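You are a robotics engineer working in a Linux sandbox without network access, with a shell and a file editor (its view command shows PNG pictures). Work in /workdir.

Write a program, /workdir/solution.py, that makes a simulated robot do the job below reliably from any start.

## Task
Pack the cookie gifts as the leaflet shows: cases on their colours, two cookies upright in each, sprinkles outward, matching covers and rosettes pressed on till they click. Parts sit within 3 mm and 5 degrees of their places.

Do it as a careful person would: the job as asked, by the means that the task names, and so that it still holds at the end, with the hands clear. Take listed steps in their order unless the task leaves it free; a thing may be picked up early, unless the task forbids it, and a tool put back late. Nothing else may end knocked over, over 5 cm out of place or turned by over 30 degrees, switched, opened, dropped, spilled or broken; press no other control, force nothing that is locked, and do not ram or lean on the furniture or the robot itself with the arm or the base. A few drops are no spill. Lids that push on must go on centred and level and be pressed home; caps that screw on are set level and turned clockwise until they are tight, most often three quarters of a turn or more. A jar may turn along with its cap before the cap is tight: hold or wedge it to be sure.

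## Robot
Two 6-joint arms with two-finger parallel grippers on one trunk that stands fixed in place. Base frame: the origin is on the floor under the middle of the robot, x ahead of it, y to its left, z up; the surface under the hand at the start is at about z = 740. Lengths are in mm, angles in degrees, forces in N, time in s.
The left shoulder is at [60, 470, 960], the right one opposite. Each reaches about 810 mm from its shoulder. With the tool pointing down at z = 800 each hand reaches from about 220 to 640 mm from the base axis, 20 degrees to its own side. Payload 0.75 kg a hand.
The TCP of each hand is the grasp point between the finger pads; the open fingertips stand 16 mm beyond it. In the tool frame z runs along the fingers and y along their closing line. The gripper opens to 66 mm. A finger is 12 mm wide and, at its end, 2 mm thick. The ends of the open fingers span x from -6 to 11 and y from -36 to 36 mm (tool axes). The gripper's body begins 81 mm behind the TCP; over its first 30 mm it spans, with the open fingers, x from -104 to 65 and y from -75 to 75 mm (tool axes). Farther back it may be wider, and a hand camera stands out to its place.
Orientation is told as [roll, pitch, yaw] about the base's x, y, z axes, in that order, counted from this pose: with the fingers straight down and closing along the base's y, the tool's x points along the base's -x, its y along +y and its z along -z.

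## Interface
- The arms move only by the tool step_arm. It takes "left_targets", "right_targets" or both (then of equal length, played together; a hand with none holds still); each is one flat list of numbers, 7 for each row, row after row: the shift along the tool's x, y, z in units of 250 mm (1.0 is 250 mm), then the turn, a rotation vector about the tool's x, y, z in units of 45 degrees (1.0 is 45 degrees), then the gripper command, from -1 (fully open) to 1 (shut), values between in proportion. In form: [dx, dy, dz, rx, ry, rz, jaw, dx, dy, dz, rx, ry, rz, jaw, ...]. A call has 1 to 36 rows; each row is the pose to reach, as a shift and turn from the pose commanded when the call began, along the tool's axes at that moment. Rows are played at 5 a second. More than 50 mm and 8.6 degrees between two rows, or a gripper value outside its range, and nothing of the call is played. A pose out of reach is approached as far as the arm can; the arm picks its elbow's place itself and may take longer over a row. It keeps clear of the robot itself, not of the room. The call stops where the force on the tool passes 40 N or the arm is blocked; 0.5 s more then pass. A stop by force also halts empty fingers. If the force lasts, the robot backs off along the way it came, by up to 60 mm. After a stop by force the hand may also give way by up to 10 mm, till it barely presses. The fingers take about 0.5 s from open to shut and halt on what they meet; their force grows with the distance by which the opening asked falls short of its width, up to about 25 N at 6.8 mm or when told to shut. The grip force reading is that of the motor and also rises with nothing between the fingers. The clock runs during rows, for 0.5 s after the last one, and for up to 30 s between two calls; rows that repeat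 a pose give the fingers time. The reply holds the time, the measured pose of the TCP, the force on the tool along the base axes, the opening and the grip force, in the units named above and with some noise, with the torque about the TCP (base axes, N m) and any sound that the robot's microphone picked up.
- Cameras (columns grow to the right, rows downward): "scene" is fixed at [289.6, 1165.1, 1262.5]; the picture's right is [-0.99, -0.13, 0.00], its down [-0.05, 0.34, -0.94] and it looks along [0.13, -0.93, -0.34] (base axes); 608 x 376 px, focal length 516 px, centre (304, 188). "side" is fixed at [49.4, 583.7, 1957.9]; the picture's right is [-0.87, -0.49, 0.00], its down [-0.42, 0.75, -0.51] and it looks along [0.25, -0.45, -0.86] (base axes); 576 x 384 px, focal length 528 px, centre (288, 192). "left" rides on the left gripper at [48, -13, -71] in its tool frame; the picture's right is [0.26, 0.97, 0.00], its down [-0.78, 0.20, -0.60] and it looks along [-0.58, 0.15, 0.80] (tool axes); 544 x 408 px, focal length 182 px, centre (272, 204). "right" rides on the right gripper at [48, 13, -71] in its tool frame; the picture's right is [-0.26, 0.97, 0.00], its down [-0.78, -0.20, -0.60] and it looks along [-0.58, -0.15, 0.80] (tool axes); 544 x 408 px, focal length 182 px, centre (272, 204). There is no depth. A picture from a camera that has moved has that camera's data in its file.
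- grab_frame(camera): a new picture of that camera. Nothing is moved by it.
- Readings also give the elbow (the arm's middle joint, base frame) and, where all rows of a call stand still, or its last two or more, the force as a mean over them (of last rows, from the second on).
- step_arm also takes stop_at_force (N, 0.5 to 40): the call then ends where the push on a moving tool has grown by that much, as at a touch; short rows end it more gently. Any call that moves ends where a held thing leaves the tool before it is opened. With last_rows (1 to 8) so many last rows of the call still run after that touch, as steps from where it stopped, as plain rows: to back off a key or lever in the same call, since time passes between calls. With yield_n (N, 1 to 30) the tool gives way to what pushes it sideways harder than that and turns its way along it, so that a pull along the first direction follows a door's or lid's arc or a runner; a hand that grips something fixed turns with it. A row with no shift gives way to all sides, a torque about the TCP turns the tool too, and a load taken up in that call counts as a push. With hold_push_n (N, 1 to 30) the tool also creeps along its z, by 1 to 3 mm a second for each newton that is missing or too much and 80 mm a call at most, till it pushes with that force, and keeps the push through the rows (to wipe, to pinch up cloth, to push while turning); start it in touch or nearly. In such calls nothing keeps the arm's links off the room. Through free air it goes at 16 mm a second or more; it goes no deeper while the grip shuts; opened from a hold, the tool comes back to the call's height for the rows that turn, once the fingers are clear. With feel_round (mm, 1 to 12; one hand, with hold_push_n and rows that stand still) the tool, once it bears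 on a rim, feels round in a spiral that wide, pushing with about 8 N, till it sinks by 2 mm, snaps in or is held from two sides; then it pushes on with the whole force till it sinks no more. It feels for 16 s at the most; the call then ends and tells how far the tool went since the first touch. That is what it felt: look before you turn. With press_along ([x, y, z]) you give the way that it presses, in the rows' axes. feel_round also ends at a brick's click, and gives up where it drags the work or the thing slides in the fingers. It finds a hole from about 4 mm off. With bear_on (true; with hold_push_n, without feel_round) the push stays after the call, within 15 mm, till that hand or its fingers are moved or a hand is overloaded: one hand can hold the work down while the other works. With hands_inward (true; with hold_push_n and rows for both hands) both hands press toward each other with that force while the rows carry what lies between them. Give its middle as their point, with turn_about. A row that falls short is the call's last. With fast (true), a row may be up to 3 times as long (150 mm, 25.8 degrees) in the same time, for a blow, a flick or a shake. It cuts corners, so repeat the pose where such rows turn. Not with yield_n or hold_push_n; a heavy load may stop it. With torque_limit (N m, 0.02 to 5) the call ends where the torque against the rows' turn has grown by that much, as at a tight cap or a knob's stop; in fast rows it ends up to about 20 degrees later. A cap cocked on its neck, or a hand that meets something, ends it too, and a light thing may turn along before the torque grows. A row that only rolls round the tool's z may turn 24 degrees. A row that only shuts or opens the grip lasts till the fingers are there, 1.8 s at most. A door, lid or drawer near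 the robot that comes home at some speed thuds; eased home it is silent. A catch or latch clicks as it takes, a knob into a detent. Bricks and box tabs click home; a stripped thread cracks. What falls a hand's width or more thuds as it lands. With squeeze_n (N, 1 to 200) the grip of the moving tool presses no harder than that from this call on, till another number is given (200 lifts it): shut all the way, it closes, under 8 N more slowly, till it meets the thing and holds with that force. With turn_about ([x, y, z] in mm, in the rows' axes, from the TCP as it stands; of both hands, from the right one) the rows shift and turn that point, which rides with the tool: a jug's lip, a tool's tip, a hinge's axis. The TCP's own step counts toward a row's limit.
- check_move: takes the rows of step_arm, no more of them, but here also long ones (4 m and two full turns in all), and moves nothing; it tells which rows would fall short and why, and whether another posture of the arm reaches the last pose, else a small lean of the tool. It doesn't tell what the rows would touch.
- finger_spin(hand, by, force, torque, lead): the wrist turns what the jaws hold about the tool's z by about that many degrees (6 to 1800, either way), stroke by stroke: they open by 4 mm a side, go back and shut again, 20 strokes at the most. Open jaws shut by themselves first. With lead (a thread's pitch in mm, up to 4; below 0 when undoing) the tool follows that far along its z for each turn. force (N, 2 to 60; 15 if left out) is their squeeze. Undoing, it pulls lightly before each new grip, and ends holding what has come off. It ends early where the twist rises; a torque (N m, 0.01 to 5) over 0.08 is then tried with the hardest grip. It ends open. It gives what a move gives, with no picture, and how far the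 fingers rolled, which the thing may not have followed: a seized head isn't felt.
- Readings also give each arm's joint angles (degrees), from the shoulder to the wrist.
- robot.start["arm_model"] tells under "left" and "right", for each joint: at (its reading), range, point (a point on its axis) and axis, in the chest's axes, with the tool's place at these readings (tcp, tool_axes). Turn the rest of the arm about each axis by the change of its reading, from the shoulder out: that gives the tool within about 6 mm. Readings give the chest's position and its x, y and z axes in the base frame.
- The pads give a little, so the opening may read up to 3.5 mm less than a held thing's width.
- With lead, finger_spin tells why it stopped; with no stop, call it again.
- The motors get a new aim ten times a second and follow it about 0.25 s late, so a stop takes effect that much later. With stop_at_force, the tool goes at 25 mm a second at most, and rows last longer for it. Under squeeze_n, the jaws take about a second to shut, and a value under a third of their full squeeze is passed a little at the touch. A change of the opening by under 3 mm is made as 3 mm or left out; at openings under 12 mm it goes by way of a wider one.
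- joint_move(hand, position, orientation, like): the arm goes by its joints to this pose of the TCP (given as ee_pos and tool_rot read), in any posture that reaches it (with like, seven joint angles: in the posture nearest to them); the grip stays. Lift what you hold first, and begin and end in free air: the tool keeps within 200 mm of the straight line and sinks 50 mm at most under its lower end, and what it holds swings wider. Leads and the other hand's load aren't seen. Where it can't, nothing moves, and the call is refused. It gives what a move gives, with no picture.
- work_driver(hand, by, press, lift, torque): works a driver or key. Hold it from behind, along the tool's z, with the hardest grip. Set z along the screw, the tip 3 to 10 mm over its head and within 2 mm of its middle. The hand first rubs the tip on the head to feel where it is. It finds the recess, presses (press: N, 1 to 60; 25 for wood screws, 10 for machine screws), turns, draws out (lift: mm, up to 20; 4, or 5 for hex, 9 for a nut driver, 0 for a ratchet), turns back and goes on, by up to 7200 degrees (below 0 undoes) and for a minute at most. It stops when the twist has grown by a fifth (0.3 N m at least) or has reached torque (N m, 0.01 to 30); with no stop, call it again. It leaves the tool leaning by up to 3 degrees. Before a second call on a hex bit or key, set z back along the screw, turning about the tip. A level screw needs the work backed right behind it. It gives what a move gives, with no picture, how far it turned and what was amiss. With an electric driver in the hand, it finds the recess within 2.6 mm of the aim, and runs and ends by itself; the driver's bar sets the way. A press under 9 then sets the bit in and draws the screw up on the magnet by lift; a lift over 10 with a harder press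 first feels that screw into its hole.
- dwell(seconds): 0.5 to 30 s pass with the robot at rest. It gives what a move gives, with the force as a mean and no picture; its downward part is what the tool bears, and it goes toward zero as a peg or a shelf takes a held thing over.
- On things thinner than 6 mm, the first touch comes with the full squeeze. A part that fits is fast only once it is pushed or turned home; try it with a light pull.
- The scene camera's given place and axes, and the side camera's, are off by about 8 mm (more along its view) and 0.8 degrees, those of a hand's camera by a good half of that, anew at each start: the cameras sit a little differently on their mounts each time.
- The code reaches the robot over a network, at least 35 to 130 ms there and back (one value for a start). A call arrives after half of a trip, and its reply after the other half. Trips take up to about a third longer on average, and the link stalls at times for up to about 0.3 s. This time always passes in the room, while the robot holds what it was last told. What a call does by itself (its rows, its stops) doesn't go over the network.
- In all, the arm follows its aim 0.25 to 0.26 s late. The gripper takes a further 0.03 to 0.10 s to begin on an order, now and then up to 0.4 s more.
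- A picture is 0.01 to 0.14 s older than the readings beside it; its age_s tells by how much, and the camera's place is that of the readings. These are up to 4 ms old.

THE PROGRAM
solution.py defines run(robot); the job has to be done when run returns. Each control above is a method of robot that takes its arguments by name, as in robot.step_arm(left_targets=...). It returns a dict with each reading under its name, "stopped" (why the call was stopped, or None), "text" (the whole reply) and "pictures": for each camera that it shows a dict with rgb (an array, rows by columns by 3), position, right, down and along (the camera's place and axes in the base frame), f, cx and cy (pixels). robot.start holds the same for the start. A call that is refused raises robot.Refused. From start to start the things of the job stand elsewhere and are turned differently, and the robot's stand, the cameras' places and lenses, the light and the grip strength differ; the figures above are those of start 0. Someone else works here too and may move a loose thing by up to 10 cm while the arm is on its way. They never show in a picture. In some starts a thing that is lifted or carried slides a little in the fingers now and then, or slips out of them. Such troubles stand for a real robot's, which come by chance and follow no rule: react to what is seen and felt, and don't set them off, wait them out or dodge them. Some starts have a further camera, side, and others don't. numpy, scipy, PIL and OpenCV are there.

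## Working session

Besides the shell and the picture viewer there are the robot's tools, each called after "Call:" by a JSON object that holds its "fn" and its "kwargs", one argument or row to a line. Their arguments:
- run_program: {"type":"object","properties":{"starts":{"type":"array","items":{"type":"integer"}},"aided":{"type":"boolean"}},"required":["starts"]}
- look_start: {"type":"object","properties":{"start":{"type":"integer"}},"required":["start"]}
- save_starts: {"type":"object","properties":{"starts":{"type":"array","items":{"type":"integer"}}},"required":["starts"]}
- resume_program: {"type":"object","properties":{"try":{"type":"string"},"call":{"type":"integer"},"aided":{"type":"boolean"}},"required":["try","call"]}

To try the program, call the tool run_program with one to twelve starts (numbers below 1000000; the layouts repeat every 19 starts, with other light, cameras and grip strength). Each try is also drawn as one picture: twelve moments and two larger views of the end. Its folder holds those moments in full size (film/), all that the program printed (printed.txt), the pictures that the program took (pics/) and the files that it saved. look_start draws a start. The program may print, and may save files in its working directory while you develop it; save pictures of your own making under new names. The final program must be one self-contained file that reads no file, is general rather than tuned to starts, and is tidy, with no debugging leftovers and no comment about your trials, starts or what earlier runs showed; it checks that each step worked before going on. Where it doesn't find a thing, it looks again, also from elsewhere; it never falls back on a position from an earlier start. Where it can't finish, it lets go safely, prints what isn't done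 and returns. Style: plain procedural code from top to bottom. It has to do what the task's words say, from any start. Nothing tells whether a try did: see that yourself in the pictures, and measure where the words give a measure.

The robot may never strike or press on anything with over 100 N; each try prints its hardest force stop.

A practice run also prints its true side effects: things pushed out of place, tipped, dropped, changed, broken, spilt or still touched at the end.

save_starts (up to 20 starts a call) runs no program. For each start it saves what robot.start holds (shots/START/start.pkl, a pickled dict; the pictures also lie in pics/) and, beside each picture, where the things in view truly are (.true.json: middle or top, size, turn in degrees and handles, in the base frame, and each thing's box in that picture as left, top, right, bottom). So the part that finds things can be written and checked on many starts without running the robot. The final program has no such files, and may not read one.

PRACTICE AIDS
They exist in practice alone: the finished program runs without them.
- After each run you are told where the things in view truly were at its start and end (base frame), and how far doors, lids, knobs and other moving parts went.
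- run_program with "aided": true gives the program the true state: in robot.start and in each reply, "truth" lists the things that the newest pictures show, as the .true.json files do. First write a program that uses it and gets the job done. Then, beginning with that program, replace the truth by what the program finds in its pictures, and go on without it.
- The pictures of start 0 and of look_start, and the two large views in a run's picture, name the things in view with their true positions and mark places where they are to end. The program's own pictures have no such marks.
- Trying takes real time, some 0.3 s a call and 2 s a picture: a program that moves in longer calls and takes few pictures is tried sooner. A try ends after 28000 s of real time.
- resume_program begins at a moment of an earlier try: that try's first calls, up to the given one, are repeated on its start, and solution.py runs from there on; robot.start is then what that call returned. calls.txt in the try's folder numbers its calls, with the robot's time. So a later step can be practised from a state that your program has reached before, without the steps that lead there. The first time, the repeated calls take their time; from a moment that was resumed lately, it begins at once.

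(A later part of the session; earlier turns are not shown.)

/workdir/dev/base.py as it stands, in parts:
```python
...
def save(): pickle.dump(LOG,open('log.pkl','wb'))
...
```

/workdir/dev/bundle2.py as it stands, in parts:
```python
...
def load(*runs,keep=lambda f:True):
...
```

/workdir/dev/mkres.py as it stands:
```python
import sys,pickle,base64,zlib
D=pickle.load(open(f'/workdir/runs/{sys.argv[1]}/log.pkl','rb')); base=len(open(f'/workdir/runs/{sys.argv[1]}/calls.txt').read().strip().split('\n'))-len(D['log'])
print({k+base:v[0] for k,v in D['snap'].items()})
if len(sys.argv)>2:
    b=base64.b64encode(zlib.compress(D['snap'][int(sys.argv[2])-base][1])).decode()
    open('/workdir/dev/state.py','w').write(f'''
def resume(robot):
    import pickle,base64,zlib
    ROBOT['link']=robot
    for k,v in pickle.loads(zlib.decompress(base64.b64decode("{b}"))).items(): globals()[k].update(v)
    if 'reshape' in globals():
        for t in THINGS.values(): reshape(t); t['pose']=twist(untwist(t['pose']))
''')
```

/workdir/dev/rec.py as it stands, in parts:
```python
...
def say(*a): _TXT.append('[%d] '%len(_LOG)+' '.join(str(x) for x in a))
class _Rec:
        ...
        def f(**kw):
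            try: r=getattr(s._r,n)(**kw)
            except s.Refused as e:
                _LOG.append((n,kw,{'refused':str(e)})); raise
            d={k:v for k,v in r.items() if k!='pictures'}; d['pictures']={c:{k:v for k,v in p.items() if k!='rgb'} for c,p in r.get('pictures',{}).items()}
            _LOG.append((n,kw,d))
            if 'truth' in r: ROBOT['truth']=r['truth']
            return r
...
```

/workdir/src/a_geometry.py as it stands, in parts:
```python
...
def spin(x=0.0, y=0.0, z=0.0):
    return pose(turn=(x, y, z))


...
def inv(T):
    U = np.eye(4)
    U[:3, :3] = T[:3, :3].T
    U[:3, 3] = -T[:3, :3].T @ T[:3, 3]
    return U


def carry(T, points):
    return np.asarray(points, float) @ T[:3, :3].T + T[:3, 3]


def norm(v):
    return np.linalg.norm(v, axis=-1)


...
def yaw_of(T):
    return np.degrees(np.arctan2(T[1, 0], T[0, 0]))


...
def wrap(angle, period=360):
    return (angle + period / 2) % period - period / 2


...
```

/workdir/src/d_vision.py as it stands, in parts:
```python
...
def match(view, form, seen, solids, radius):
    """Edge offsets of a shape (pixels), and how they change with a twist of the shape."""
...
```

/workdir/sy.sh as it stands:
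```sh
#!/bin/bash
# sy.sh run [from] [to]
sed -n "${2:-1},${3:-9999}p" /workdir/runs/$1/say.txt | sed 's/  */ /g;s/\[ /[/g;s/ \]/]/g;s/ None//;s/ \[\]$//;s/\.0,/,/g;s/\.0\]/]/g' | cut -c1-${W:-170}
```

View /workdir/start0/pics/000_side.png

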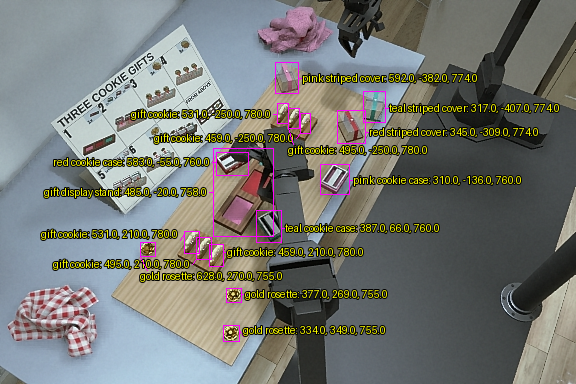

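```bash
cd /workdir && ls runs/022_start22 runs/022_start22/film | head -40; W=130 ./sy.sh 022_start22 | grep -n "=====" ; cat dev/bundle2.py | head -60; cat tmp/h1.py
```

```text
runs/022_start22:
calls.txt
film
film.png
log.pkl
pics
printed.txt
say.txt
solution.py

runs/022_start22/film:
00_0s.png
01_43s.png
02_84s.png
03_148s.png
04_209s.png
05_305s.png
06_426s.png
07_595s.png
08_782s.png
09_962s.png
10_1125s.png
11_1292s.png
13:[30] ===== 0 put_case pink
54:[85] ===== 1 put_case teal
107:[139] ===== 2 put_case red
155:[200] ===== 3 put_cookie pink
179:[224] ===== 4 put_cookie teal
208:[253] ===== 5 put_cookie red
237:[286] ===== 6 put_cookie pink
266:[314] ===== 7 put_cookie teal
290:[338] ===== 8 put_cookie red
319:[367] ===== 9 put_cover pink
351:[416] ===== 10 put_cover teal
372:[443] ===== 11 put_cover red
410:[499] ===== 12 put_rosette pink
exec(open('/workdir/dev/bundle.py').read())
SH={}
def shp(name):
    if name not in SH:
        w=name.split(); SH[name]=globals()[w[1]+'_shape'](w[0]) if w[0] in COLOURS else globals()[w[0]+'_shape']()
    return SH[name]
def load(*runs,keep=lambda f:True):
    o=[]
    for r in runs:
        run='/workdir/runs/'+r; D=pickle.load(open(run+'/log.pkl','rb')); base=len(open(run+'/calls.txt').read().strip().split('\n'))-len(D['log'])
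        for f in D['fits']:
            if not keep(f): continue
            v=f['view']; p=loadpic(run,0,v['hand'],D['log'][f['n']-1][2]['pictures'][v['hand']])
            v.update(image=np.clip(p['rgb']*v['gain'],0,255).round().astype(np.uint8),focal=p['f'],centre=np.array([p['cx'],p['cy']])-.5,fingers=fingers_shape(v['width']))
            def fam(n): return [n]+[x for k,(P,b) in f['things'].items() if b==n for x in fam(k)]
            own=fam(f['name']); f['run']=r
            f['solids']=np.concatenate([v['fingers'][1]@inv(v['tool'])@v['camera']]+[shp(k)['solids']@inv(P)@v['camera'] for k,(P,b) in f['things'].items() if k not in own and k!='board'])
            f['kids']=[(k,inv(f['things'][f['name']][0])@f['things'][k][0]) for k in own[1:]]; o.append(f)
    return o
def show(fs,sc,crop,cols,pose=lambda f:f['pose']):
    o=[]; c=[int(x*sc) for x in crop]
    for ff in fs:
        ff=ff if isinstance(ff,list) else [ff]; v=vw(ff[0]); it=[]
        for f in ff:
            parts=[(f['name'],np.eye(4))]+f['kids']
            it+=[(shp(k),inv(v['camera'])@pose(f)@T,np.concatenate([f['solids']]+[shp(k2)['solids']@inv(pose(f)@T2)@v['camera'] for k2,T2 in parts if k2!=k])) for k,T in parts]
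        im=overlay(v,it,sc)[c[1]:c[3],c[0]:c[2]].copy(); cv2.putText(im,'%s %d'%(ff[0]['run'][-6:],ff[0]['n']),(4,16),0,.6,(255,255,0),2); o.append(im)
    o+=[o[0]*0]*(-len(o)%cols); Image.fromarray(np.vstack([np.hstack(o[i:i+cols]) for i in range(0,len(o),cols)])).save('/workdir/tmp/a.png')
import pickle,sys,glob
for r in sys.argv[1:]:
    D=pickle.load(open(f'/workdir/runs/{r}/log.pkl','rb'))
    print(r,[(k,str(x[2].get('heard') or '')+' '+str(x[2].get('stopped') or '')[:50]) for k,x in enumerate(D['log'],1) if (x[2].get('heard') and x[2].get('heard')!='snap') or x[2].get('stopped')], 'snaps',sum(x[2].get('heard')=='snap' for x in D['log']))
```

```bash
cd /workdir && W=150 ./sy.sh 022_start22 410 500; python dev/mkres.py 022_start22
```

```text
[499] ===== 12 put_rosette pink
[499] DELIVER rosette 2 left lean 0 cost 0
[503] fit rosette 2 [0.6 -1.3 1.4 0. 0. -7.1] share 0.82 col 0.93 n 78 
[505] fit rosette 2 [0.7 0.3 -1.3 0. 0. 0.4] share 0.82 col 0.95 n 78 
[507] at grasp [-0.09 0.18 0.12]
[508] closed 33.2 31.1
[510] held [-1.2 1.5 2.4 -0. -0.1 0.] share 0.67 col 0.75 n 70 w 33.2
[511] lookouts 15 [128, 113, 113]
[513] held [-1.7 1. 0.7 -0. -0.1 -0.1] share 0.74 col 0.86 n 70 w 33.2
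[513] fit pink case [2.8 -3.1 -0.4 -0. 0. -0.3] share 0.65 col 0.94 n 142 
[517] settled [-0.09 0.3 -0.93]
[518] held [-1.5 1.2 0.3 -0. -0. -0.1] share 0.80 col 0.85 n 70 w 33.2
[518] fit pink case [-0. -0.1 0. 0. -0. -0.] share 0.53 col 0.72 n 78 
[518] OFF [0.2 -0.3 10.2 -0.2 -0.3 -0.1] [0.1 -0.3 10.2 -0.2 -0.3 -0.1]
[518] true [0. 0. 40.] yaw 0.0 tilt 4
[520] press 4 [1.9, -2.1, 11.2] [0.1 -0.5 1.2] 
[521] press 8 [-0.7, 1.9, 15] [0.1 -0.6 1.1] 
[522] press 12 [1.4, -1.9, 17] [0.2 -0.7 1.1] 
[523] press 16 [0.1, -1, 19] [0.2 -0.8 1.] 
[524] press 20 [-1.5, 1.7, 19.2] [0.1 -0.8 1.] 
[525] press 24 [1.5, -0.7, 23.3] [0.1 -0.6 0.8] 
[526] press 28 [1.4, -1.6, 26.7] [0.1 -0.6 0.8] 
[526] NOT HOME
[526] true [0. 0. 30.] yaw 0.0 tilt 4
[529] held [-1.2 1.5 -0.2 -0. -0. -0.1] share 0.73 col 0.86 n 70 w 33.2
[529] fit pink case [-1.4 -0.2 0.6 -0. -0. -0.2] share 0.70 col 0.93 n 169 
[532] settled [-0.09 0.06 0.16]
[533] held [-1.3 1.4 -0.5 -0. -0.1 -0.] share 0.83 col 0.86 n 70 w 33.2
[533] fit pink case [0.1 0.1 -0. 0. 0. -0.] share 0.62 col 0.71 n 77 
[533] OFF [0.1 0.1 8.3 -0.2 -0.2 0.1] [0.3 0.1 8.4 -0.2 -0.2 0.1]
[533] true [1. 0. 39.] yaw 1.0 tilt 3
[535] press 4 [-0.4, 2.1, 6.4] [0.6 -0.1 0.1] 
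[536] press 8 [-3, 3, 9.2] [0.5 0.1 -0.1] 
[537] press 12 [0.7, 0.1, 13.3] [0.5 0.1 -0.2] 
[538] press 16 [2.2, -1.7, 16.9] [0.4 0.3 -0.2] 
[539] press 20 [0.4, -0.9, 18.4] [0.4 0.2 -0.2] 
[540] press 24 [-1.4, 1.3, 21.9] [0.5 0.2 -0.3] 
[541] press 28 [0.6, 0.1, 23.8] [0.4 0.3 -0.4] 
[541] NOT HOME
[541] true [0. 0. 30.] yaw 0.0 tilt 4
[544] held [-1.5 1.1 0.7 -0. -0.1 -0.] share 0.70 col 0.87 n 70 w 33.2
[544] fit pink case [0. 0.9 -0.2 0. -0. 0.2] share 0.72 col 0.96 n 136 
[550] settled [0.56 -0.2 -0.97]
[551] held [-1.3 1.3 -0.1 -0. -0. -0.] share 0.77 col 0.88 n 70 w 33.2
[551] fit pink case [-0. -0.2 0.1 0. -0. 0.] share 0.45 col 0.73 n 77 
[551] OFF [-0.5 -0.2 9.9 -0.3 0.1 0.] [-0.7 -0.3 9.8 -0.3 0.1 0.]
[551] true [1. -1. 39.] yaw 1.0 tilt 3
[556] settled [0.24 0.21 0.36]
[557] held [-1.3 1.4 -0. -0. -0. -0.] share 0.80 col 0.87 n 70 w 33.2
[557] fit pink case [-0.1 -0.2 0. 0. 0. 0.] share 0.52 col 0.69 n 77 
[557] OFF [-0. -0.3 8.6 -0.2 -0. -0.1] [-0.2 -0.3 8.6 -0.2 -0. -0.1]
[557] true [1. -1. 38.] yaw 1.0 tilt 3
[559] press 4 [-1.3, 0.8, 7.6] [0.7 -0.4 0.9] 
[560] press 8 [-2, 1.8, 10.6] [0.7 -0.5 0.6] 
[561] press 12 [-1.6, 1.6, 14.7] [0.8 -0.6 0.6] 
[562] press 16 [0.9, 0, 17.1] [0.9 -0.6 0.6] 
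[563] press 20 [1.5, -1.2, 20.4] [0.8 -0.6 0.5] 
[564] press 24 [0.9, -0.1, 22.5] [0.8 -0.6 0.5] 
[565] press 28 [-1, 1.7, 25.4] [0.8 -0.6 0.4] 
[565] NOT HOME
[565] true [0. 0. 30.] yaw 1.0 tilt 3
[568] held [-1.3 1.3 -0.1 -0. -0. -0.] share 0.77 col 0.87 n 70 w 33.2
[568] fit pink case [-0.5 -0.1 0.5 0. -0. -0.1] share 0.57 col 0.76 n 101 
[571] settled [-0.29 0.01 -0.39]
[572] held [-1.4 1.3 0.3 -0. -0. -0.] share 0.79 col 0.87 n 70 w 33.2
[572] fit pink case [-0.1 -0.2 0. 0. 0. 0.] share 0.56 col 0.75 n 79 
[572] OFF [0.1 0.2 9.7 -0. -0.1 -0.2] [-0.1 0.1 9.7 -0. -0.1 -0.2]
[572] true [0. 0. 40.] yaw 0.0 tilt 3
[574] press 4 [-1, 1.5, 6.5] [-0.2 -0.6 0.2] 
[575] press 8 [-4.1, 4.9, 11.6] [-0.3 -0.6 0.] 
[576] press 12 [2.5, -3, 16.4] [0. -0.8 0.2] 
[577] press 16 [2.1, -1.4, 18.5] [0.1 -0.9 0.2] 
[578] press 20 [-0.1, 1.6, 19.8] [0. -0.8 0.1] 
[579] press 24 [0.5, 0.9, 22.8] [0.1 -0.8 0.1] 
[580] press 28 [-3.1, 4, 24.2] [0. -0.8 0.1] 
[580] NOT HOME
[580] true [0. 0. 30.] yaw 0.0 tilt 3
[581] TROUBLE the rosette 2 does not go into its place 
[583] held [-1.1 1.8 -1. -0. -0. -0.1] share 0.79 col 0.87 n 70 w 33.2
[588] fit rosette 2 [0.3 -0.8 -1.8 0. 0. 0.2] share 0.95 col 0.98 n 82 
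[590] DELIVER rosette 2 left lean 0 cost 0
[593] fit rosette 2 [1.9 -1.7 1. 0. 0. 1.2] share 0.74 col 0.95 n 78 
[595] fit rosette 2 [0.6 -0.4 0. 0. 0. -2.7] share 0.78 col 0.94 n 78 
[597] at grasp [0.24 0.39 0.73]
[598] closed 32.8 30.7
[600] held [0.2 -0.2 0.6 0. 0. 0.] share 0.23 col 0.84 n 66 w 32.8
[601] lookouts 15 [103, 102, 94]
[603] held [0. -0. 0. 0. 0. 0.] share 0.32 col 0.84 n 66 w 32.8
[603] fit pink case [-3.9 0.1 -0.4 -0. -0. -0.1] share 0.59 col 0.97 n 133 
[606] settled [0.21 -0.01 -0.23]
[607] held [2.5 0.5 1.4 -0. 0. 0.1] share 0.70 col 0.91 n 70 w 32.8
{30: 0, 85: 1, 139: 2, 200: 3, 224: 4, 253: 5, 286: 6, 314: 7, 338: 8, 367: 9, 416: 10, 443: 11, 499: 12}
```

```bash
cd /workdir && cat > tmp/r1.py <<'E'
import pickle,sys,re,numpy as np
for r in sys.argv[1:]:
    D=pickle.load(open(f'/workdir/runs/{r}/log.pkl','rb'))
    L=open(f'/workdir/runs/{r}/say.txt').read().split('\n')
    on=False
    print('==',r)
    out=[]
    for l in L:
        m=re.match(r'\[(\d+)\] (.*)',l)
        if not m: continue
        n=int(m[1]); t=m[2]
        if '=====' in t: on='rosette' in t
        if not on: continue
        if t.startswith('DELIVER') or t.startswith('FETCH'): print(' '.join(out)); out=[t[:32]+':']
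        if t.startswith('closed'): out.append('w'+t.split()[1])
        if t.startswith('held'):
            tr=[u for u in D['log'][n-1][2].get('truth',[]) if 'rosette' in u['name'] and u['centre'][2]>765]
            hand=D['log'][n-1][1]['camera']
            P=[x[2][hand+'_ee_pos'] for x in D['log'][:n] if hand+'_ee_pos' in x[2]][-1]
            if tr:
                u=min(tr,key=lambda u:np.linalg.norm(np.subtract(u['centre'],P))); out.append('t%s'%u['tilt'])
        if t.startswith('press') and 'snap' in t: out.append('SNAP@'+t.split()[1])
        if 'NOT HOME' in t: out.append('X')
    print(' '.join(out))
E
python tmp/r1.py 022_start{19,20,21,22,23,29}; python - <<'E'
import pickle
D=pickle.load(open('/workdir/runs/022_start22/log.pkl','rb'))
print([u for u in D['log'][509][2]['truth'] if 'rosette' in u['name']])
E
```

```text
== 022_start19

DELIVER rosette 3 left lean 0 co: w33.1 t3 t2 t2 SNAP@16
DELIVER rosette 1 left lean 20 c: w31.9 t1 t1 t1 SNAP@12
DELIVER rosette 2 left lean 0 co: w32.9 t3 t3 t3 t3 SNAP@16
== 022_start20

DELIVER rosette 2 left lean 24 c: w31.8 t2 t2 t2 t1 SNAP@16
DELIVER rosette 1 left lean 0 co: w33.0 t1 t1 t1 SNAP@16
FETCH rosette 3 left lean 24 [52: w31.8 t17 t1
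DELIVER rosette 3 left lean 0 co: w32.6 t0 t0 t0 t0 SNAP@12
== 022_start21

DELIVER rosette 3 left lean 0 co: w33.0 t0 t1 t1 t0 SNAP@20
DELIVER rosette 2 left lean 20 c: w32.8 t1 t1 t1 SNAP@16
DELIVER rosette 1 left lean 0 co: w33.0 t0 t0 t1 SNAP@16
== 022_start22

DELIVER rosette 2 left lean 0 co: w33.2 t3 t3 t4 X t4 t3 X t3 t3 t3 X t3 t3 X t3
DELIVER rosette 2 left lean 0 co: w32.8 t3 t3 t3 t3 X t4 t3 X t3 t3 X t3 t3 X t3
DELIVER rosette 2 left lean 0 co: w32.8 t3 t3 t3 t3 t3 t3 X t6 t6 t6 t6 X t6 t5 X t6 t6 X t6
DELIVER rosette 2 left lean 0 co: w33.2 t4 t4 t5 X t5 t4 t4 t4 t4 X t10 t10 X t10 t10 X t10
DELIVER rosette 2 left lean 0 co: w32.8 t0 t0 t1 X t0 t0 X t0 t0 X t0 t0 X t1
DELIVER rosette 2 left lean 0 co: w32.8 t2 t2 t1 X t2 t2 X t2 t1 X t2 t2 t2 X
== 022_start23

DELIVER rosette 3 left lean 20 c: w33.0 t1 t0 t0 SNAP@20
DELIVER rosette 2 left lean 0 co: w32.8 t3 t3 t2 SNAP@16
DELIVER rosette 1 left lean 0 co: w32.6 t2 t2 t2 SNAP@16
== 022_start29

DELIVER rosette 3 left lean 20 c: w32.5 t1 t0 t1 SNAP@20
DELIVER rosette 1 left lean 0 co: w33.0 t4 t4 t4 SNAP@20
DELIVER rosette 2 left lean 0 co: w32.8 t1 t1 t1 SNAP@16
[{'name': 'gold rosette', 'centre': [612.0, 265.0, 755.0], 'size': [34.0, 34.0, 15.0], 'yaw': -2.0, 'tilt': 0, 'foot_top_z': [748.0, 763.0]}, {'name': 'gold rosette', 'centre': [682.0, 210.0, 747.0], 'size': [34.0, 34.0, 15.0], 'yaw': -115.0, 'tilt': 0, 'foot_top_z': [740.0, 755.0]}, {'name': 'gold rosette', 'centre': [325.0, 238.0, 787.0], 'size': [34.0, 34.0, 15.0], 'yaw': 113.0, 'tilt': 3, 'foot_top_z': [779.0, 796.0]}]
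```

```bash
cd /workdir && python tmp/h1.py 022_start22; W=120 ./sy.sh 022_start22 319 410 | grep -E "press|=====|true|PLACED|TROUBLE|NOT HOME|closed" ; W=120 ./sy.sh 022_start22 410 | grep -E "press 28|NOT HOME" -A1 | grep -E "press|true" | paste - - | tail -16; tail -5 runs/022_start22/printed.txt
```

```text
022_start22 [] snaps 3
[367] ===== 9 put_cover pink
[376] closed 46.0 30.7
[394] closed 46.0 29.8
[406] true [-1.1 2. 39.] yaw 0.0 tilt 2
[410] true [-1. 1. 37.] yaw 0.0 tilt 1
[412] press 4 [-5, -9.6, 14] [-0.8 1. 6.2] snap
[416] PLACED pink cover [-0.1 0.8 1.8 -0.7 -0.1 0.3] share 0.74 col 0.99 n 62
[416] true [0. 0. 31.] yaw 0.0 tilt 0
[416] ===== 10 put_cover teal
[425] closed 46.0 29.8
[435] true [-1. -1. 43.] yaw 0.0 tilt 1
[437] press 4 [2.9, 3.2, 9.4] [0.4 0.7 1.4] 
[438] press 8 [0.4, -0.5, 11.9] [0.3 0.7 1.4] 
[439] press 12 [-2.6, -4.7, 14.1] [0.1 0.4 0.3] snap
[443] PLACED teal cover [1.1 0.3 -0.4 0.5 -1.2 0.2] share 0.94 col 0.98 n 94
[443] true [0. 0. 31.] yaw 0.0 tilt 0
[443] ===== 11 put_cover red
[452] closed 46.0 29.3
[470] closed 46.0 30.9
[482] true [0. 0. 42.] yaw 0.0 tilt 1
[488] true [-1. -1. 42.] yaw 0.0 tilt 1
[492] true [-1. -0. 42.] yaw 0.0 tilt 1
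[494] press 4 [-2.9, -5, 10.8] [0.1 -0.2 2.9] 
[495] press 8 [-4.5, -7.8, 12.7] [0.2 -0. 1.9] snap
[499] PLACED red cover [0.6 -0.1 0.2 0.1 -0.7 -0.5] share 0.70 col 0.92 n 104
[499] true [0. 0. 31.] yaw -1.0 tilt 0
[499] ===== 12 put_rosette pink
[717] press 28 [0.9, 0, 15.8] [-2.8 3.5 -10.8] 	[717] true [-7. -2.1 33.] yaw -1.0 tilt 5
[741] press 28 [-1.7, 0, 8.9] [-4.5 5.1 -16.9] 	[741] true [-11.9 -3.2 33.] yaw -1.0 tilt 5
[756] press 28 [-0.6, 1.1, 9.4] [-4.2 5.1 -16.6] 	[756] true [-10.9 -3.2 33.] yaw 0.0 tilt 5
[771] press 28 [-2.4, 3.4, 10.7] [-4.1 4.9 -15.7] 	[771] true [-11.9 -4.2 33.] yaw 0.0 tilt 5
[806] press 28 [0.5, -0.3, 15.5] [-1.9 1.9 -8.4] 	[806] true [-1. -1. 32.] yaw 3.0 tilt 5
[838] press 28 [1.2, -0.4, 13.6] [-2.8 4. -11.] 	[838] true [-7. -1.2 32.] yaw 2.0 tilt 9
[856] press 28 [0.4, -0.5, 11.1] [-3.6 4.5 -13.6] 	[856] true [-6.9 -2.2 33.] yaw 3.0 tilt 9
[873] press 28 [-1.8, 1.5, 10.6] [-4.4 4.9 -15.7] 	[873] true [-7.9 -4.3 33.] yaw 3.0 tilt 9
[912] press 28 [-1.9, 1.8, 20.5] [-0. 0.3 -0.9] 	[912] true [-1. -0. 29.] yaw -1.0 tilt 1
[927] press 28 [0.5, -2.2, 22.5] [-0.3 -0.5 -0.5] 	[927] true [0. -0. 29.] yaw -1.0 tilt 0
[943] press 28 [2.2, -3.1, 27.1] [-0.2 0.2 -0.2] 	[943] true [0. -0. 29.] yaw 0.0 tilt 0
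[960] press 28 [-0.4, 0.6, 24.9] [0.2 -0. 0.8] 	[960] true [0. -0. 29.] yaw 0.0 tilt 0
[995] press 28 [-3.1, 3.7, 22.7] [-0.2 0.5 -0.7] 	[995] true [0. -1. 29.] yaw 2.0 tilt 1
[1013] press 28 [-1.3, 1.4, 21.7] [0.1 -0.7 -1.6] 	[1013] true [0. -0. 29.] yaw 1.0 tilt 2
[1028] press 28 [1.5, -0.9, 23.2] [-0.2 0.1 -1.8] 	[1028] true [0. 0. 29.] yaw 2.0 tilt 1
[1049] press 28 [-2.5, 4, 21.2] [0.1 0.1 -1.1] 	[1049] true [0. 0. 29.] yaw 1.0 tilt 2
the rosette 2 does not go into its place
the rosette 2 does not go into its place
the rosette 2 does not go into its place
the rosette 2 does not go into its place
Gave up: the rosette 2 does not go into its place
```

```bash
cd /workdir && cat > tmp/r2.py <<'E'
import pickle,sys,re,numpy as np
exec(open('/workdir/src/a_geometry.py').read())
for r in sys.argv[1:]:
    D=pickle.load(open(f'/workdir/runs/{r}/log.pkl','rb'))
    L=open(f'/workdir/runs/{r}/say.txt').read().split('\n')
    F={f['n']:f for f in D['fits'] if f['held'] and f['kind']=='rosette'}
    on=False; print('==',r); last=None; out=[]
    for i,l in enumerate(L):
        m=re.match(r'\[(\d+)\] (.*)',l)
        if not m: continue
        n=int(m[1]); t=m[2]
        if '=====' in t: on='rosette' in t
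        if not on: continue
        if t.startswith('DELIVER'): print(t[:32])
        if t.startswith('held') and n in F: last=F[n]
        if t.startswith('press') and ('snap' in t or 'NOT HOME' in L[i+1]):
            H=inv(last['pose'])@last['view']['tool']
            cov=[u for u in D['log'][n-1][2]['truth'] if 'cover' in u['name']]; ro=[u for u in D['log'][n-1][2]['truth'] if 'rosette' in u['name']]
            a=min(ro,key=lambda u:norm(np.subtract(u['centre'][:2],last['pose'][:2,3]))); b=min(cov,key=lambda u:norm(np.subtract(u['centre'][:2],last['pose'][:2,3])))
            print('   ',n,'SNAP' if 'snap' in t else 'fail',t.split()[1],'F',t.split('[')[1].split(']')[0].split()[-1],'tips',carry(H,(3,0,16)).round(1),'true d',np.subtract(a['centre'],b['centre']),'yaw',a['yaw']-b['yaw'],'tilt',a['tilt'],b['tilt'],a['foot_top_z'],b['foot_top_z'], 'hand yaw rel',round(wrap(yaw_of(last['view']['tool']@spin(y=180))-b['yaw'],180)))
E
python tmp/r2.py 022_start{19,20,21,22,23,29}
```

```text
== 022_start19
DELIVER rosette 3 left lean 0 co
    428 SNAP 16 F 13.0 tips [-0.6 -0.3  4.1] true d [ 0.  0. 28.] yaw -87.0 tilt 1 0 [824.0, 839.0] [777.0, 829.0] hand yaw rel -45
DELIVER rosette 1 left lean 20 c
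    459 SNAP 12 F 14.2 tips [-0.4  0.3  9.9] true d [ 0.  0. 28.] yaw -2.0 tilt 0 0 [824.0, 839.0] [777.0, 829.0] hand yaw rel 45
DELIVER rosette 2 left lean 0 co
    491 SNAP 16 F 16.5 tips [-0.5 -0.3  3.4] true d [ 0.  0. 28.] yaw 91.0 tilt 0 0 [824.0, 839.0] [777.0, 829.0] hand yaw rel -46
== 022_start20
DELIVER rosette 2 left lean 24 c
    527 SNAP 16 F 15.6 tips [0.1 0.1 8.6] true d [ 0.  0. 28.] yaw 44.0 tilt 1 0 [824.0, 839.0] [777.0, 829.0] hand yaw rel 0
DELIVER rosette 1 left lean 0 co
    555 SNAP 16 F 15.9 tips [-0.  -0.3  4.7] true d [ 0.  0. 28.] yaw 43.0 tilt 0 0 [824.0, 839.0] [777.0, 829.0] hand yaw rel -46
DELIVER rosette 3 left lean 0 co
    610 SNAP 12 F 14.6 tips [-0.  -0.1  6.1] true d [ 0.  0. 28.] yaw -180.0 tilt 0 0 [824.0, 839.0] [777.0, 829.0] hand yaw rel -1
== 022_start21
DELIVER rosette 3 left lean 0 co
    525 SNAP 20 F 18.1 tips [-0.3 -0.3  4.7] true d [ 0.  0. 28.] yaw -90.0 tilt 0 0 [824.0, 839.0] [777.0, 829.0] hand yaw rel 90
DELIVER rosette 2 left lean 20 c
    555 SNAP 16 F 16.0 tips [-0.7  0.2  7.1] true d [ 0.  0. 28.] yaw -45.0 tilt 1 0 [824.0, 839.0] [777.0, 829.0] hand yaw rel 44
DELIVER rosette 1 left lean 0 co
    583 SNAP 16 F 14.5 tips [ 0.9 -0.2  4.4] true d [ 0.  0. 28.] yaw 44.0 tilt 0 0 [824.0, 839.0] [777.0, 829.0] hand yaw rel 44
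== 022_start22
DELIVER rosette 2 left lean 0 co
    526 fail 28 F 26.7 tips [ 1.9 -0.7  2.7] true d [ 0.  0. 30.] yaw 180.0 tilt 4 0 [825.0, 842.0] [776.0, 829.0] hand yaw rel -90
    541 fail 28 F 23.8 tips [ 1.7 -1.   3.4] true d [ 0.  0. 30.] yaw 180.0 tilt 4 0 [825.0, 842.0] [777.0, 829.0] hand yaw rel -90
    565 fail 28 F 25.4 tips [ 1.8 -0.8  2.8] true d [ 0.  0. 30.] yaw 181.0 tilt 3 0 [825.0, 842.0] [777.0, 829.0] hand yaw rel -90
    580 fail 28 F 24.2 tips [ 1.9 -0.8  2.7] true d [ 0.  0. 30.] yaw 180.0 tilt 3 0 [825.0, 842.0] [777.0, 829.0] hand yaw rel -90
DELIVER rosette 2 left lean 0 co
    618 fail 28 F 24.9 tips [-2.5 -0.4  3.4] true d [ 0.  0. 30.] yaw 184.0 tilt 3 0 [825.0, 842.0] [777.0, 829.0] hand yaw rel -1
    633 fail 28 F 26.6 tips [-2.4 -0.5  3.2] true d [ 0.  1. 30.] yaw 185.0 tilt 3 0 [825.0, 842.0] [776.0, 829.0] hand yaw rel 0
    649 fail 28 F 24.0 tips [-2.4 -0.5  3.2] true d [ 0.  0. 30.] yaw 185.0 tilt 3 0 [825.0, 842.0] [776.0, 829.0] hand yaw rel 0
    664 fail 28 F 25.6 tips [-2.4 -0.5  3.3] true d [ 0.  0. 30.] yaw 185.0 tilt 3 0 [825.0, 842.0] [777.0, 829.0] hand yaw rel 0
DELIVER rosette 2 left lean 0 co
    717 fail 28 F 15.8 tips [-3.3  1.8 14.4] true d [-2.  7. 33.] yaw 179.0 tilt 5 0 [826.0, 845.0] [777.0, 829.0] hand yaw rel -1
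    741 fail 28 F 8.9 tips [-4.6  3.7 21.1] true d [-3. 12. 33.] yaw 179.0 tilt 5 0 [826.0, 846.0] [777.0, 829.0] hand yaw rel -1
    756 fail 28 F 9.4 tips [-5.2  3.6 20.9] true d [-3. 11. 33.] yaw 180.0 tilt 5 0 [827.0, 846.0] [777.0, 829.0] hand yaw rel 0
    771 fail 28 F 10.7 tips [-5.   3.6 20.9] true d [-4. 12. 33.] yaw 180.0 tilt 5 0 [827.0, 845.0] [777.0, 829.0] hand yaw rel -1
DELIVER rosette 2 left lean 0 co
    806 fail 28 F 15.5 tips [-1.6  0.  12.5] true d [-1.  1. 32.] yaw 183.0 tilt 5 0 [826.0, 844.0] [777.0, 829.0] hand yaw rel 0
    838 fail 28 F 13.6 tips [-2.3  1.2 15.6] true d [-1.  7. 32.] yaw 182.0 tilt 9 0 [825.0, 846.0] [777.0, 829.0] hand yaw rel -1
    856 fail 28 F 11.1 tips [-3.2  1.6 19.9] true d [-2.  7. 33.] yaw 183.0 tilt 9 0 [825.0, 846.0] [777.0, 829.0] hand yaw rel 0
    873 fail 28 F 10.6 tips [-3.4  1.8 20.3] true d [-4.  8. 33.] yaw 183.0 tilt 9 0 [825.0, 846.0] [777.0, 829.0] hand yaw rel 0
DELIVER rosette 2 left lean 0 co
    912 fail 28 F 20.5 tips [-1.9 -0.6  4.3] true d [ 0.  1. 29.] yaw 179.0 tilt 1 0 [825.0, 840.0] [777.0, 829.0] hand yaw rel 0
    927 fail 28 F 22.5 tips [-1.8 -0.6  4. ] true d [ 0.  0. 29.] yaw 179.0 tilt 0 0 [825.0, 840.0] [777.0, 829.0] hand yaw rel -1
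    943 fail 28 F 27.1 tips [-1.9 -0.7  4.2] true d [ 0.  0. 29.] yaw 180.0 tilt 0 0 [825.0, 839.0] [776.0, 829.0] hand yaw rel 1
    960 fail 28 F 24.9 tips [-1.8 -0.7  4. ] true d [ 0.  0. 29.] yaw 180.0 tilt 0 0 [824.0, 839.0] [777.0, 829.0] hand yaw rel 1
DELIVER rosette 2 left lean 0 co
    995 fail 28 F 22.7 tips [-1.1 -1.3  3.9] true d [-1.  0. 29.] yaw 182.0 tilt 1 0 [824.0, 840.0] [776.0, 829.0] hand yaw rel 0
    1013 fail 28 F 21.7 tips [-1.6 -1.3  5. ] true d [ 0.  0. 29.] yaw 181.0 tilt 2 0 [824.0, 840.0] [777.0, 829.0] hand yaw rel -1
    1028 fail 28 F 23.2 tips [-1.7 -1.2  5.1] true d [ 0.  0. 29.] yaw 182.0 tilt 1 0 [824.0, 840.0] [777.0, 829.0] hand yaw rel 0
    1049 fail 28 F 21.2 tips [-1.7 -1.2  5.1] true d [ 0.  0. 29.] yaw 181.0 tilt 2 0 [824.0, 840.0] [777.0, 829.0] hand yaw rel -1
== 022_start23
DELIVER rosette 3 left lean 20 c
    460 SNAP 20 F 17.4 tips [ 0.  -0.2  6.5] true d [ 0.  0. 28.] yaw 46.0 tilt 0 0 [824.0, 839.0] [777.0, 829.0] hand yaw rel 46
DELIVER rosette 2 left lean 0 co
    490 SNAP 16 F 15.0 tips [0.  0.1 5.2] true d [ 0.  1. 28.] yaw 44.0 tilt 2 0 [823.0, 840.0] [777.0, 829.0] hand yaw rel -89
DELIVER rosette 1 left lean 0 co
    518 SNAP 16 F 15.1 tips [0.2 0.3 4.6] true d [ 0.  0. 28.] yaw -131.0 tilt 2 0 [823.0, 839.0] [777.0, 829.0] hand yaw rel -89
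== 022_start29
DELIVER rosette 3 left lean 20 c
    467 SNAP 20 F 18.4 tips [0.4 0.2 8.9] true d [ 0.  0. 28.] yaw -45.0 tilt 1 0 [824.0, 839.0] [777.0, 829.0] hand yaw rel 45
DELIVER rosette 1 left lean 0 co
    498 SNAP 20 F 16.0 tips [-0.2 -0.4  3.3] true d [ 0.  0. 28.] yaw -1.0 tilt 2 0 [823.0, 840.0] [777.0, 829.0] hand yaw rel -45
DELIVER rosette 2 left lean 0 co
    525 SNAP 16 F 15.1 tips [0.3 0.2 5.5] true d [ 0.  0. 28.] yaw 135.0 tilt 1 0 [824.0, 839.0] [777.0, 829.0] hand yaw rel 89
```

```bash
cd /workdir && W=140 ./sy.sh 022_start24 | grep -n -B14 -A12 "DROPPED" | head -60; python dev/mkres.py 022_start24; ls runs/022_start24/pics | head -5; ls runs/022_start24/pics | wc -l
```

```text
110-[163] OFF [-0.5 -0.3 0.5 -0.8 -0.1 -0.1] [-0.5 -0.2 0.2 -0.8 -0.1 -0.1]
111-[163] true [-1. -0. 15.] yaw 0.0 tilt 1
112-[166] PLACED red case [-0.7 -0.3 -0. -1.3 -0.7 -0.4] share 0.93 col 0.71 n 194
113-[166] true [-1. -0. 14.] yaw 0.0 tilt 0
114-[166] fit red case [-1. 0.1 0.3 -0. -0. -0.2] share 0.91 col 0.71 n 193 
115-[166] ===== 3 put_cookie pink
116-[166] DELIVER cookie 6 left lean 0 cost 0
117-[170] fit rack 2 [0.1 0.9 -1.1 0. 0. -0.1] share 0.71 col 0.97 n 357 
118-[170] sprinkles [0.14 0.]
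119-[172] fit rack 2 [-0.2 -0.2 0.1 0. 0. -0.2] share 0.69 col 0.99 n 320 
120-[172] sprinkles [0.17 0.]
121-[174] at grasp [0.4 -0.62 -1.35]
122-[175] closed 7.9 5.1
123-[176] TROUBLE stopped in row 6 (left hand): the held thing left the tool; the commanded pose is now the measured one 
124:[176] DROPPED cookie 6 [455.35 215.09 783.04]
125-[182] fit cookie 6 [8.8 43.5 -37.1 -0.5 -0.1 -19.4] share 0.34 col 0.71 n 436 
126-[182] DELIVER cookie 6 left lean 0 cost 1
127-[186] fit cookie 6 [1.9 -3.7 1. -0. -0. 30.8] share 0.49 col 0.97 n 167 
128-[186] TROUBLE the cookie 6 has moved 
129-[188] DELIVER cookie 6 left lean 0 cost 0
130-[192] fit cookie 6 [-0.8 2.6 0. -0. 0. -3.1] share 0.31 col 0.96 n 154 
131-[192] sprinkles [0. 0.]
132-[194] fit cookie 6 [-0.1 0.7 -0.2 0. 0. -3.4] share 0.34 col 0.97 n 130 
133-[194] sprinkles [0. 0.]
134-[198] at grasp [0.37 -0.42 -3.43]
135-[199] closed 5.9 0.1
136-[199] TROUBLE the fingers missed the cookie 6 
{30: 0, 116: 1, 142: 2, 166: 3}
000_left.json
000_left.png
000_right.json
000_right.png
000_scene.json
136
```

```bash
cd /workdir && ls runs/022_start24/pics | tail -32 | grep png | tr '\n' ' '; python - <<'E'
import pickle
D=pickle.load(open('/workdir/runs/022_start24/log.pkl','rb'))
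for k in (174,175,176,177):
    n,kw,r=D['log'][k-1]; print(k,n,r.get('left_ee_pos'),r.get('left_width'),r.get('left_grip_force'),r.get('heard'),r.get('time'), r['text'][:0])
print([u for u in D['log'][185][2]['truth'] if 'gift cookie' in u['name']])
E
```

```text
188_left.png 190_left.png 193_left.png 198_left.png 200_left.png 209_left.png 211_left.png 216_left.png 222_left.png 224_left.png 236_left.png 238_left.png 249_left.png 251_left.png 260_left.png 263_left.png 174 step_arm [457.4, 207.4, 810.3] 20.1 0.0 None 243.4 
175 step_arm [457.5, 207.4, 810.5] 7.9 5.1 None 244.3 
176 step_arm [457.4, 207.2, 840.9] 5.9 0.0 None 246.6 
177 step_arm [457.3, 207.1, 840.9] 20.1 0.1 None 247.5 
[{'name': 'gift cookie', 'centre': [431.0, 209.0, 766.0], 'size': [54.0, 54.0, 8.0], 'yaw': -90.0, 'tilt': 141, 'foot_top_z': [746.0, 787.0]}, {'name': 'gift cookie', 'centre': [459.0, -250.0, 780.0], 'size': [54.0, 54.0, 8.0], 'yaw': -90.0, 'tilt': 90, 'foot_top_z': [753.0, 807.0]}, {'name': 'gift cookie', 'centre': [495.0, 210.0, 780.0], 'size': [54.0, 54.0, 8.0], 'yaw': -90.0, 'tilt': 90, 'foot_top_z': [753.0, 807.0]}, {'name': 'gift cookie', 'centre': [495.0, -250.0, 780.0], 'size': [54.0, 54.0, 8.0], 'yaw': -90.0, 'tilt': 90, 'foot_top_z': [753.0, 807.0]}, {'name': 'gift cookie', 'centre': [531.0, 210.0, 780.0], 'size': [54.0, 54.0, 8.0], 'yaw': -90.0, 'tilt': 90, 'foot_top_z': [753.0, 807.0]}, {'name': 'gift cookie', 'centre': [531.0, -250.0, 780.0], 'size': [54.0, 54.0, 8.0], 'yaw': -90.0, 'tilt': 90, 'foot_top_z': [753.0, 807.0]}]
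```

```bash
cd /workdir && python - <<'E'
from PIL import Image
ims=[Image.open(f'/workdir/runs/022_start24/pics/{n}_left.png').convert('RGB') for n in (172,181,182,186)] if False else None
import glob,os
fs=sorted(glob.glob('/workdir/runs/022_start24/pics/*_left.png'),key=lambda f:int(os.path.basename(f).split('_')[0]))
print([os.path.basename(f) for f in fs][-24:])
sel=[f for f in fs if 168<=int(os.path.basename(f).split('_')[0])<=190][:4]
W=Image.new('RGB',(1088,816))
for k,f in enumerate(sel): W.paste(Image.open(f).convert('RGB'),(544*(k%2),408*(k//2)))
W.save('/workdir/tmp/a.png'); print(sel)
E
```

```text
['014_left.png', '017_left.png', '019_left.png', '172_left.png', '174_left.png', '179_left.png', '180_left.png', '183_left.png', '188_left.png', '190_left.png', '193_left.png', '198_left.png', '200_left.png', '209_left.png', '211_left.png', '216_left.png', '222_left.png', '224_left.png', '236_left.png', '238_left.png', '249_left.png', '251_left.png', '260_left.png', '263_left.png']
['/workdir/runs/022_start24/pics/172_left.png', '/workdir/runs/022_start24/pics/174_left.png', '/workdir/runs/022_start24/pics/179_left.png', '/workdir/runs/022_start24/pics/180_left.png']
```

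View /workdir/tmp/a.png

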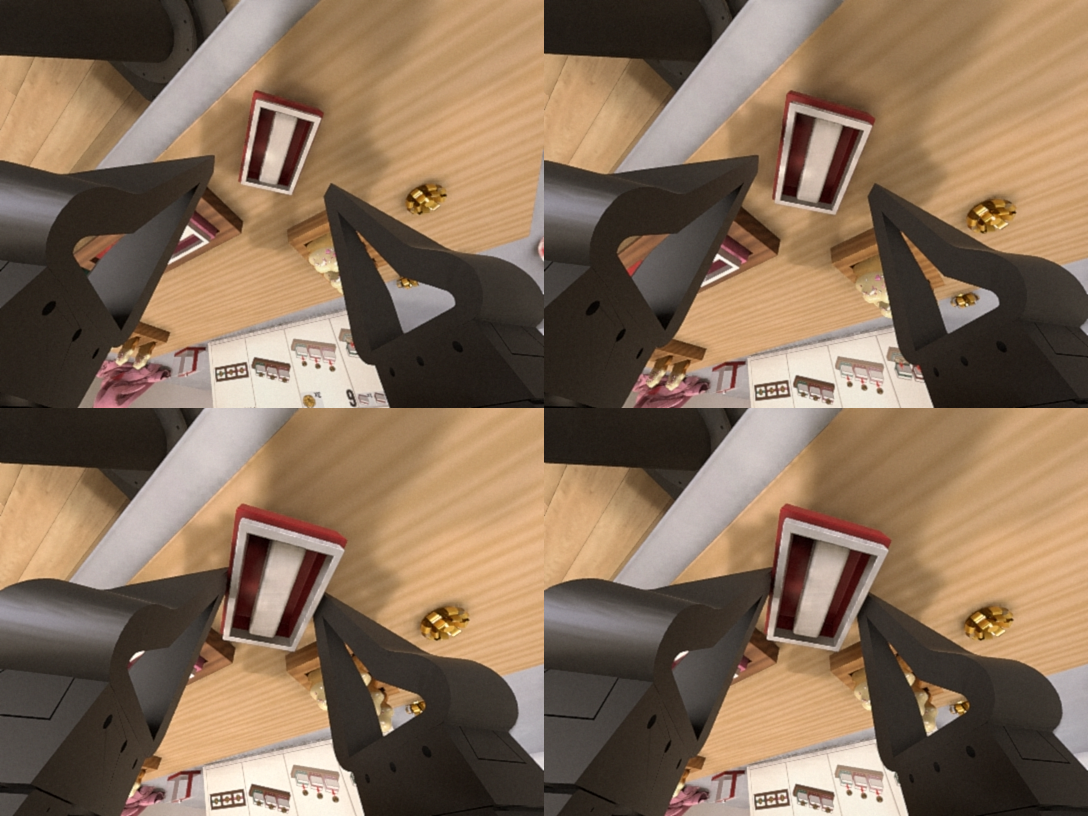

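```bash
cd /workdir && cat dev/bundle.py | head -50; python - <<'E'
from PIL import Image
import glob,os
fs=sorted(glob.glob('/workdir/runs/022_start24/pics/*_left.png'),key=lambda f:int(os.path.basename(f).split('_')[0]))
print([os.path.basename(f) for f in fs][-30:])
E
ls -t runs/022_start24/pics | head -60 | tr '\n' ' '
```

```text
exec(open('/workdir/dev/replay.py').read()); exec(source())
def load(*runs):
    o=[]
    for r in runs:
        VS,OUT=pickle.load(open(f'/workdir/tmp/fits_{r}.pkl','rb'))
        for f in OUT: f['view']=VS[f['n']]; f['run']=r; o.append(f)
    return o
def vw(f): v=f['view']; return dict(v,image=v['image'].astype(np.float32))
def bundle(fs,make,D,names,iters=5,spread=(5,5,1.0,.3,.3,5),verbose=True):
    for it in range(iters):
        A=np.zeros((len(names),)*2); b=np.zeros(len(names)); tot=0; good=0; cache={}; res=[]
        for f in fs:
            key=f['colour']
            if key not in cache: cache[key]=[make(D,key)]+[make({**D,k:D[k]+.01},key) for k in names]
            form,*pert=cache[key]; v=vw(f); f.setdefault('x',np.zeros(6)); P0=f.setdefault('p0',f['pose'])
            seen=inv(v['camera'])@P0@twist(f['x']); ids,pix,nrm=outline(v,form,seen,f['solids']); off,J=match(v,form,seen,f['solids'],2.5)
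            if len(off)<20: continue
            G=np.array([np.sum((project(v,carry(seen,p['points'][ids]))-pix)*nrm,1)/.01 for p in pert]).T
            ok=~np.isnan(off); w=1/(1+(off[ok]/.7)**2)**2; r,J,G=off[ok],J[ok],G[ok]; pr=np.diag(1/np.square(f.get('spread',spread)))
            H=np.linalg.inv(J.T*w@J+pr); g=J.T*w@r-pr@f['x']; C=G.T*w@J
            A+=G.T*w@G-C@H@C.T; b+=G.T*w@r-C@H@g; f['upd']=(H,g,C); tot+=len(off); good+=np.sum(abs(r)<.5); f['res']=(ids,off)
        d=np.linalg.solve(A+np.eye(len(names))*2,b)
        for k,x in zip(names,d): D[k]+=x
        for f in fs:
            if 'upd' in f: H,g,C=f.pop('upd'); f['x']=f['x']+H@(g-C.T@d)
        if verbose and it in(0,iters-1): print('%.3f'%(good/tot),{k:round(float(D[k]),2) for k in names})
def groups(fs,form,cuts):
    ids=np.concatenate([f['res'][0] for f in fs if 'res' in f]); off=np.concatenate([f['res'][1] for f in fs if 'res' in f])
    for name,(a,b) in cuts.items():
        o=off[(ids>=a)&(ids<b)]; g=o[~np.isnan(o)]
        if len(g): print('  %-14s n %5d found %.2f med %.2f  q25 %.2f q75 %.2f'%(name,len(o),len(g)/len(o),*np.percentile(g,[50,25,75])))
['000_left.png', '007_left.png', '009_left.png', '012_left.png', '014_left.png', '017_left.png', '019_left.png', '172_left.png', '174_left.png', '179_left.png', '180_left.png', '183_left.png', '188_left.png', '190_left.png', '193_left.png', '198_left.png', '200_left.png', '209_left.png', '211_left.png', '216_left.png', '222_left.png', '224_left.png', '236_left.png', '238_left.png', '249_left.png', '251_left.png', '260_left.png', '263_left.png']
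000_left.json 000_left.png 000_right.json 000_right.png 000_scene.json 000_scene.png 000_side.json 000_side.png 007_left.json 007_left.png 009_left.json 009_left.png 012_left.json 012_left.png 014_left.json 014_left.png 017_left.json 017_left.png 019_left.json 019_left.png 024_right.json 024_right.png 027_right.json 027_right.png 029_right.json 029_right.png 032_right.json 032_right.png 034_right.json 034_right.png 037_right.json 037_right.png 041_right.json 041_right.png 048_right.json 048_right.png 054_right.json 054_right.png 056_right.json 056_right.png 062_right.json 062_right.png 064_right.json 064_right.png 069_right.json 069_right.png 074_right.json 074_right.png 076_right.json 076_right.png 089_right.json 089_right.png 093_right.json 093_right.png 095_right.json 095_right.png 102_right.json 102_right.png 104_right.json 104_right.png 
```

```bash
cd /workdir && python - <<'E'
from PIL import Image
W=Image.new('RGB',(1088,816))
for k,f in enumerate(['209','211','216','224']): W.paste(Image.open(f'/workdir/runs/022_start24/pics/{f}_left.png').convert('RGB'),(544*(k%2),408*(k//2)))
W.save('/workdir/tmp/a.png')
E
```

```text
(no output)
```

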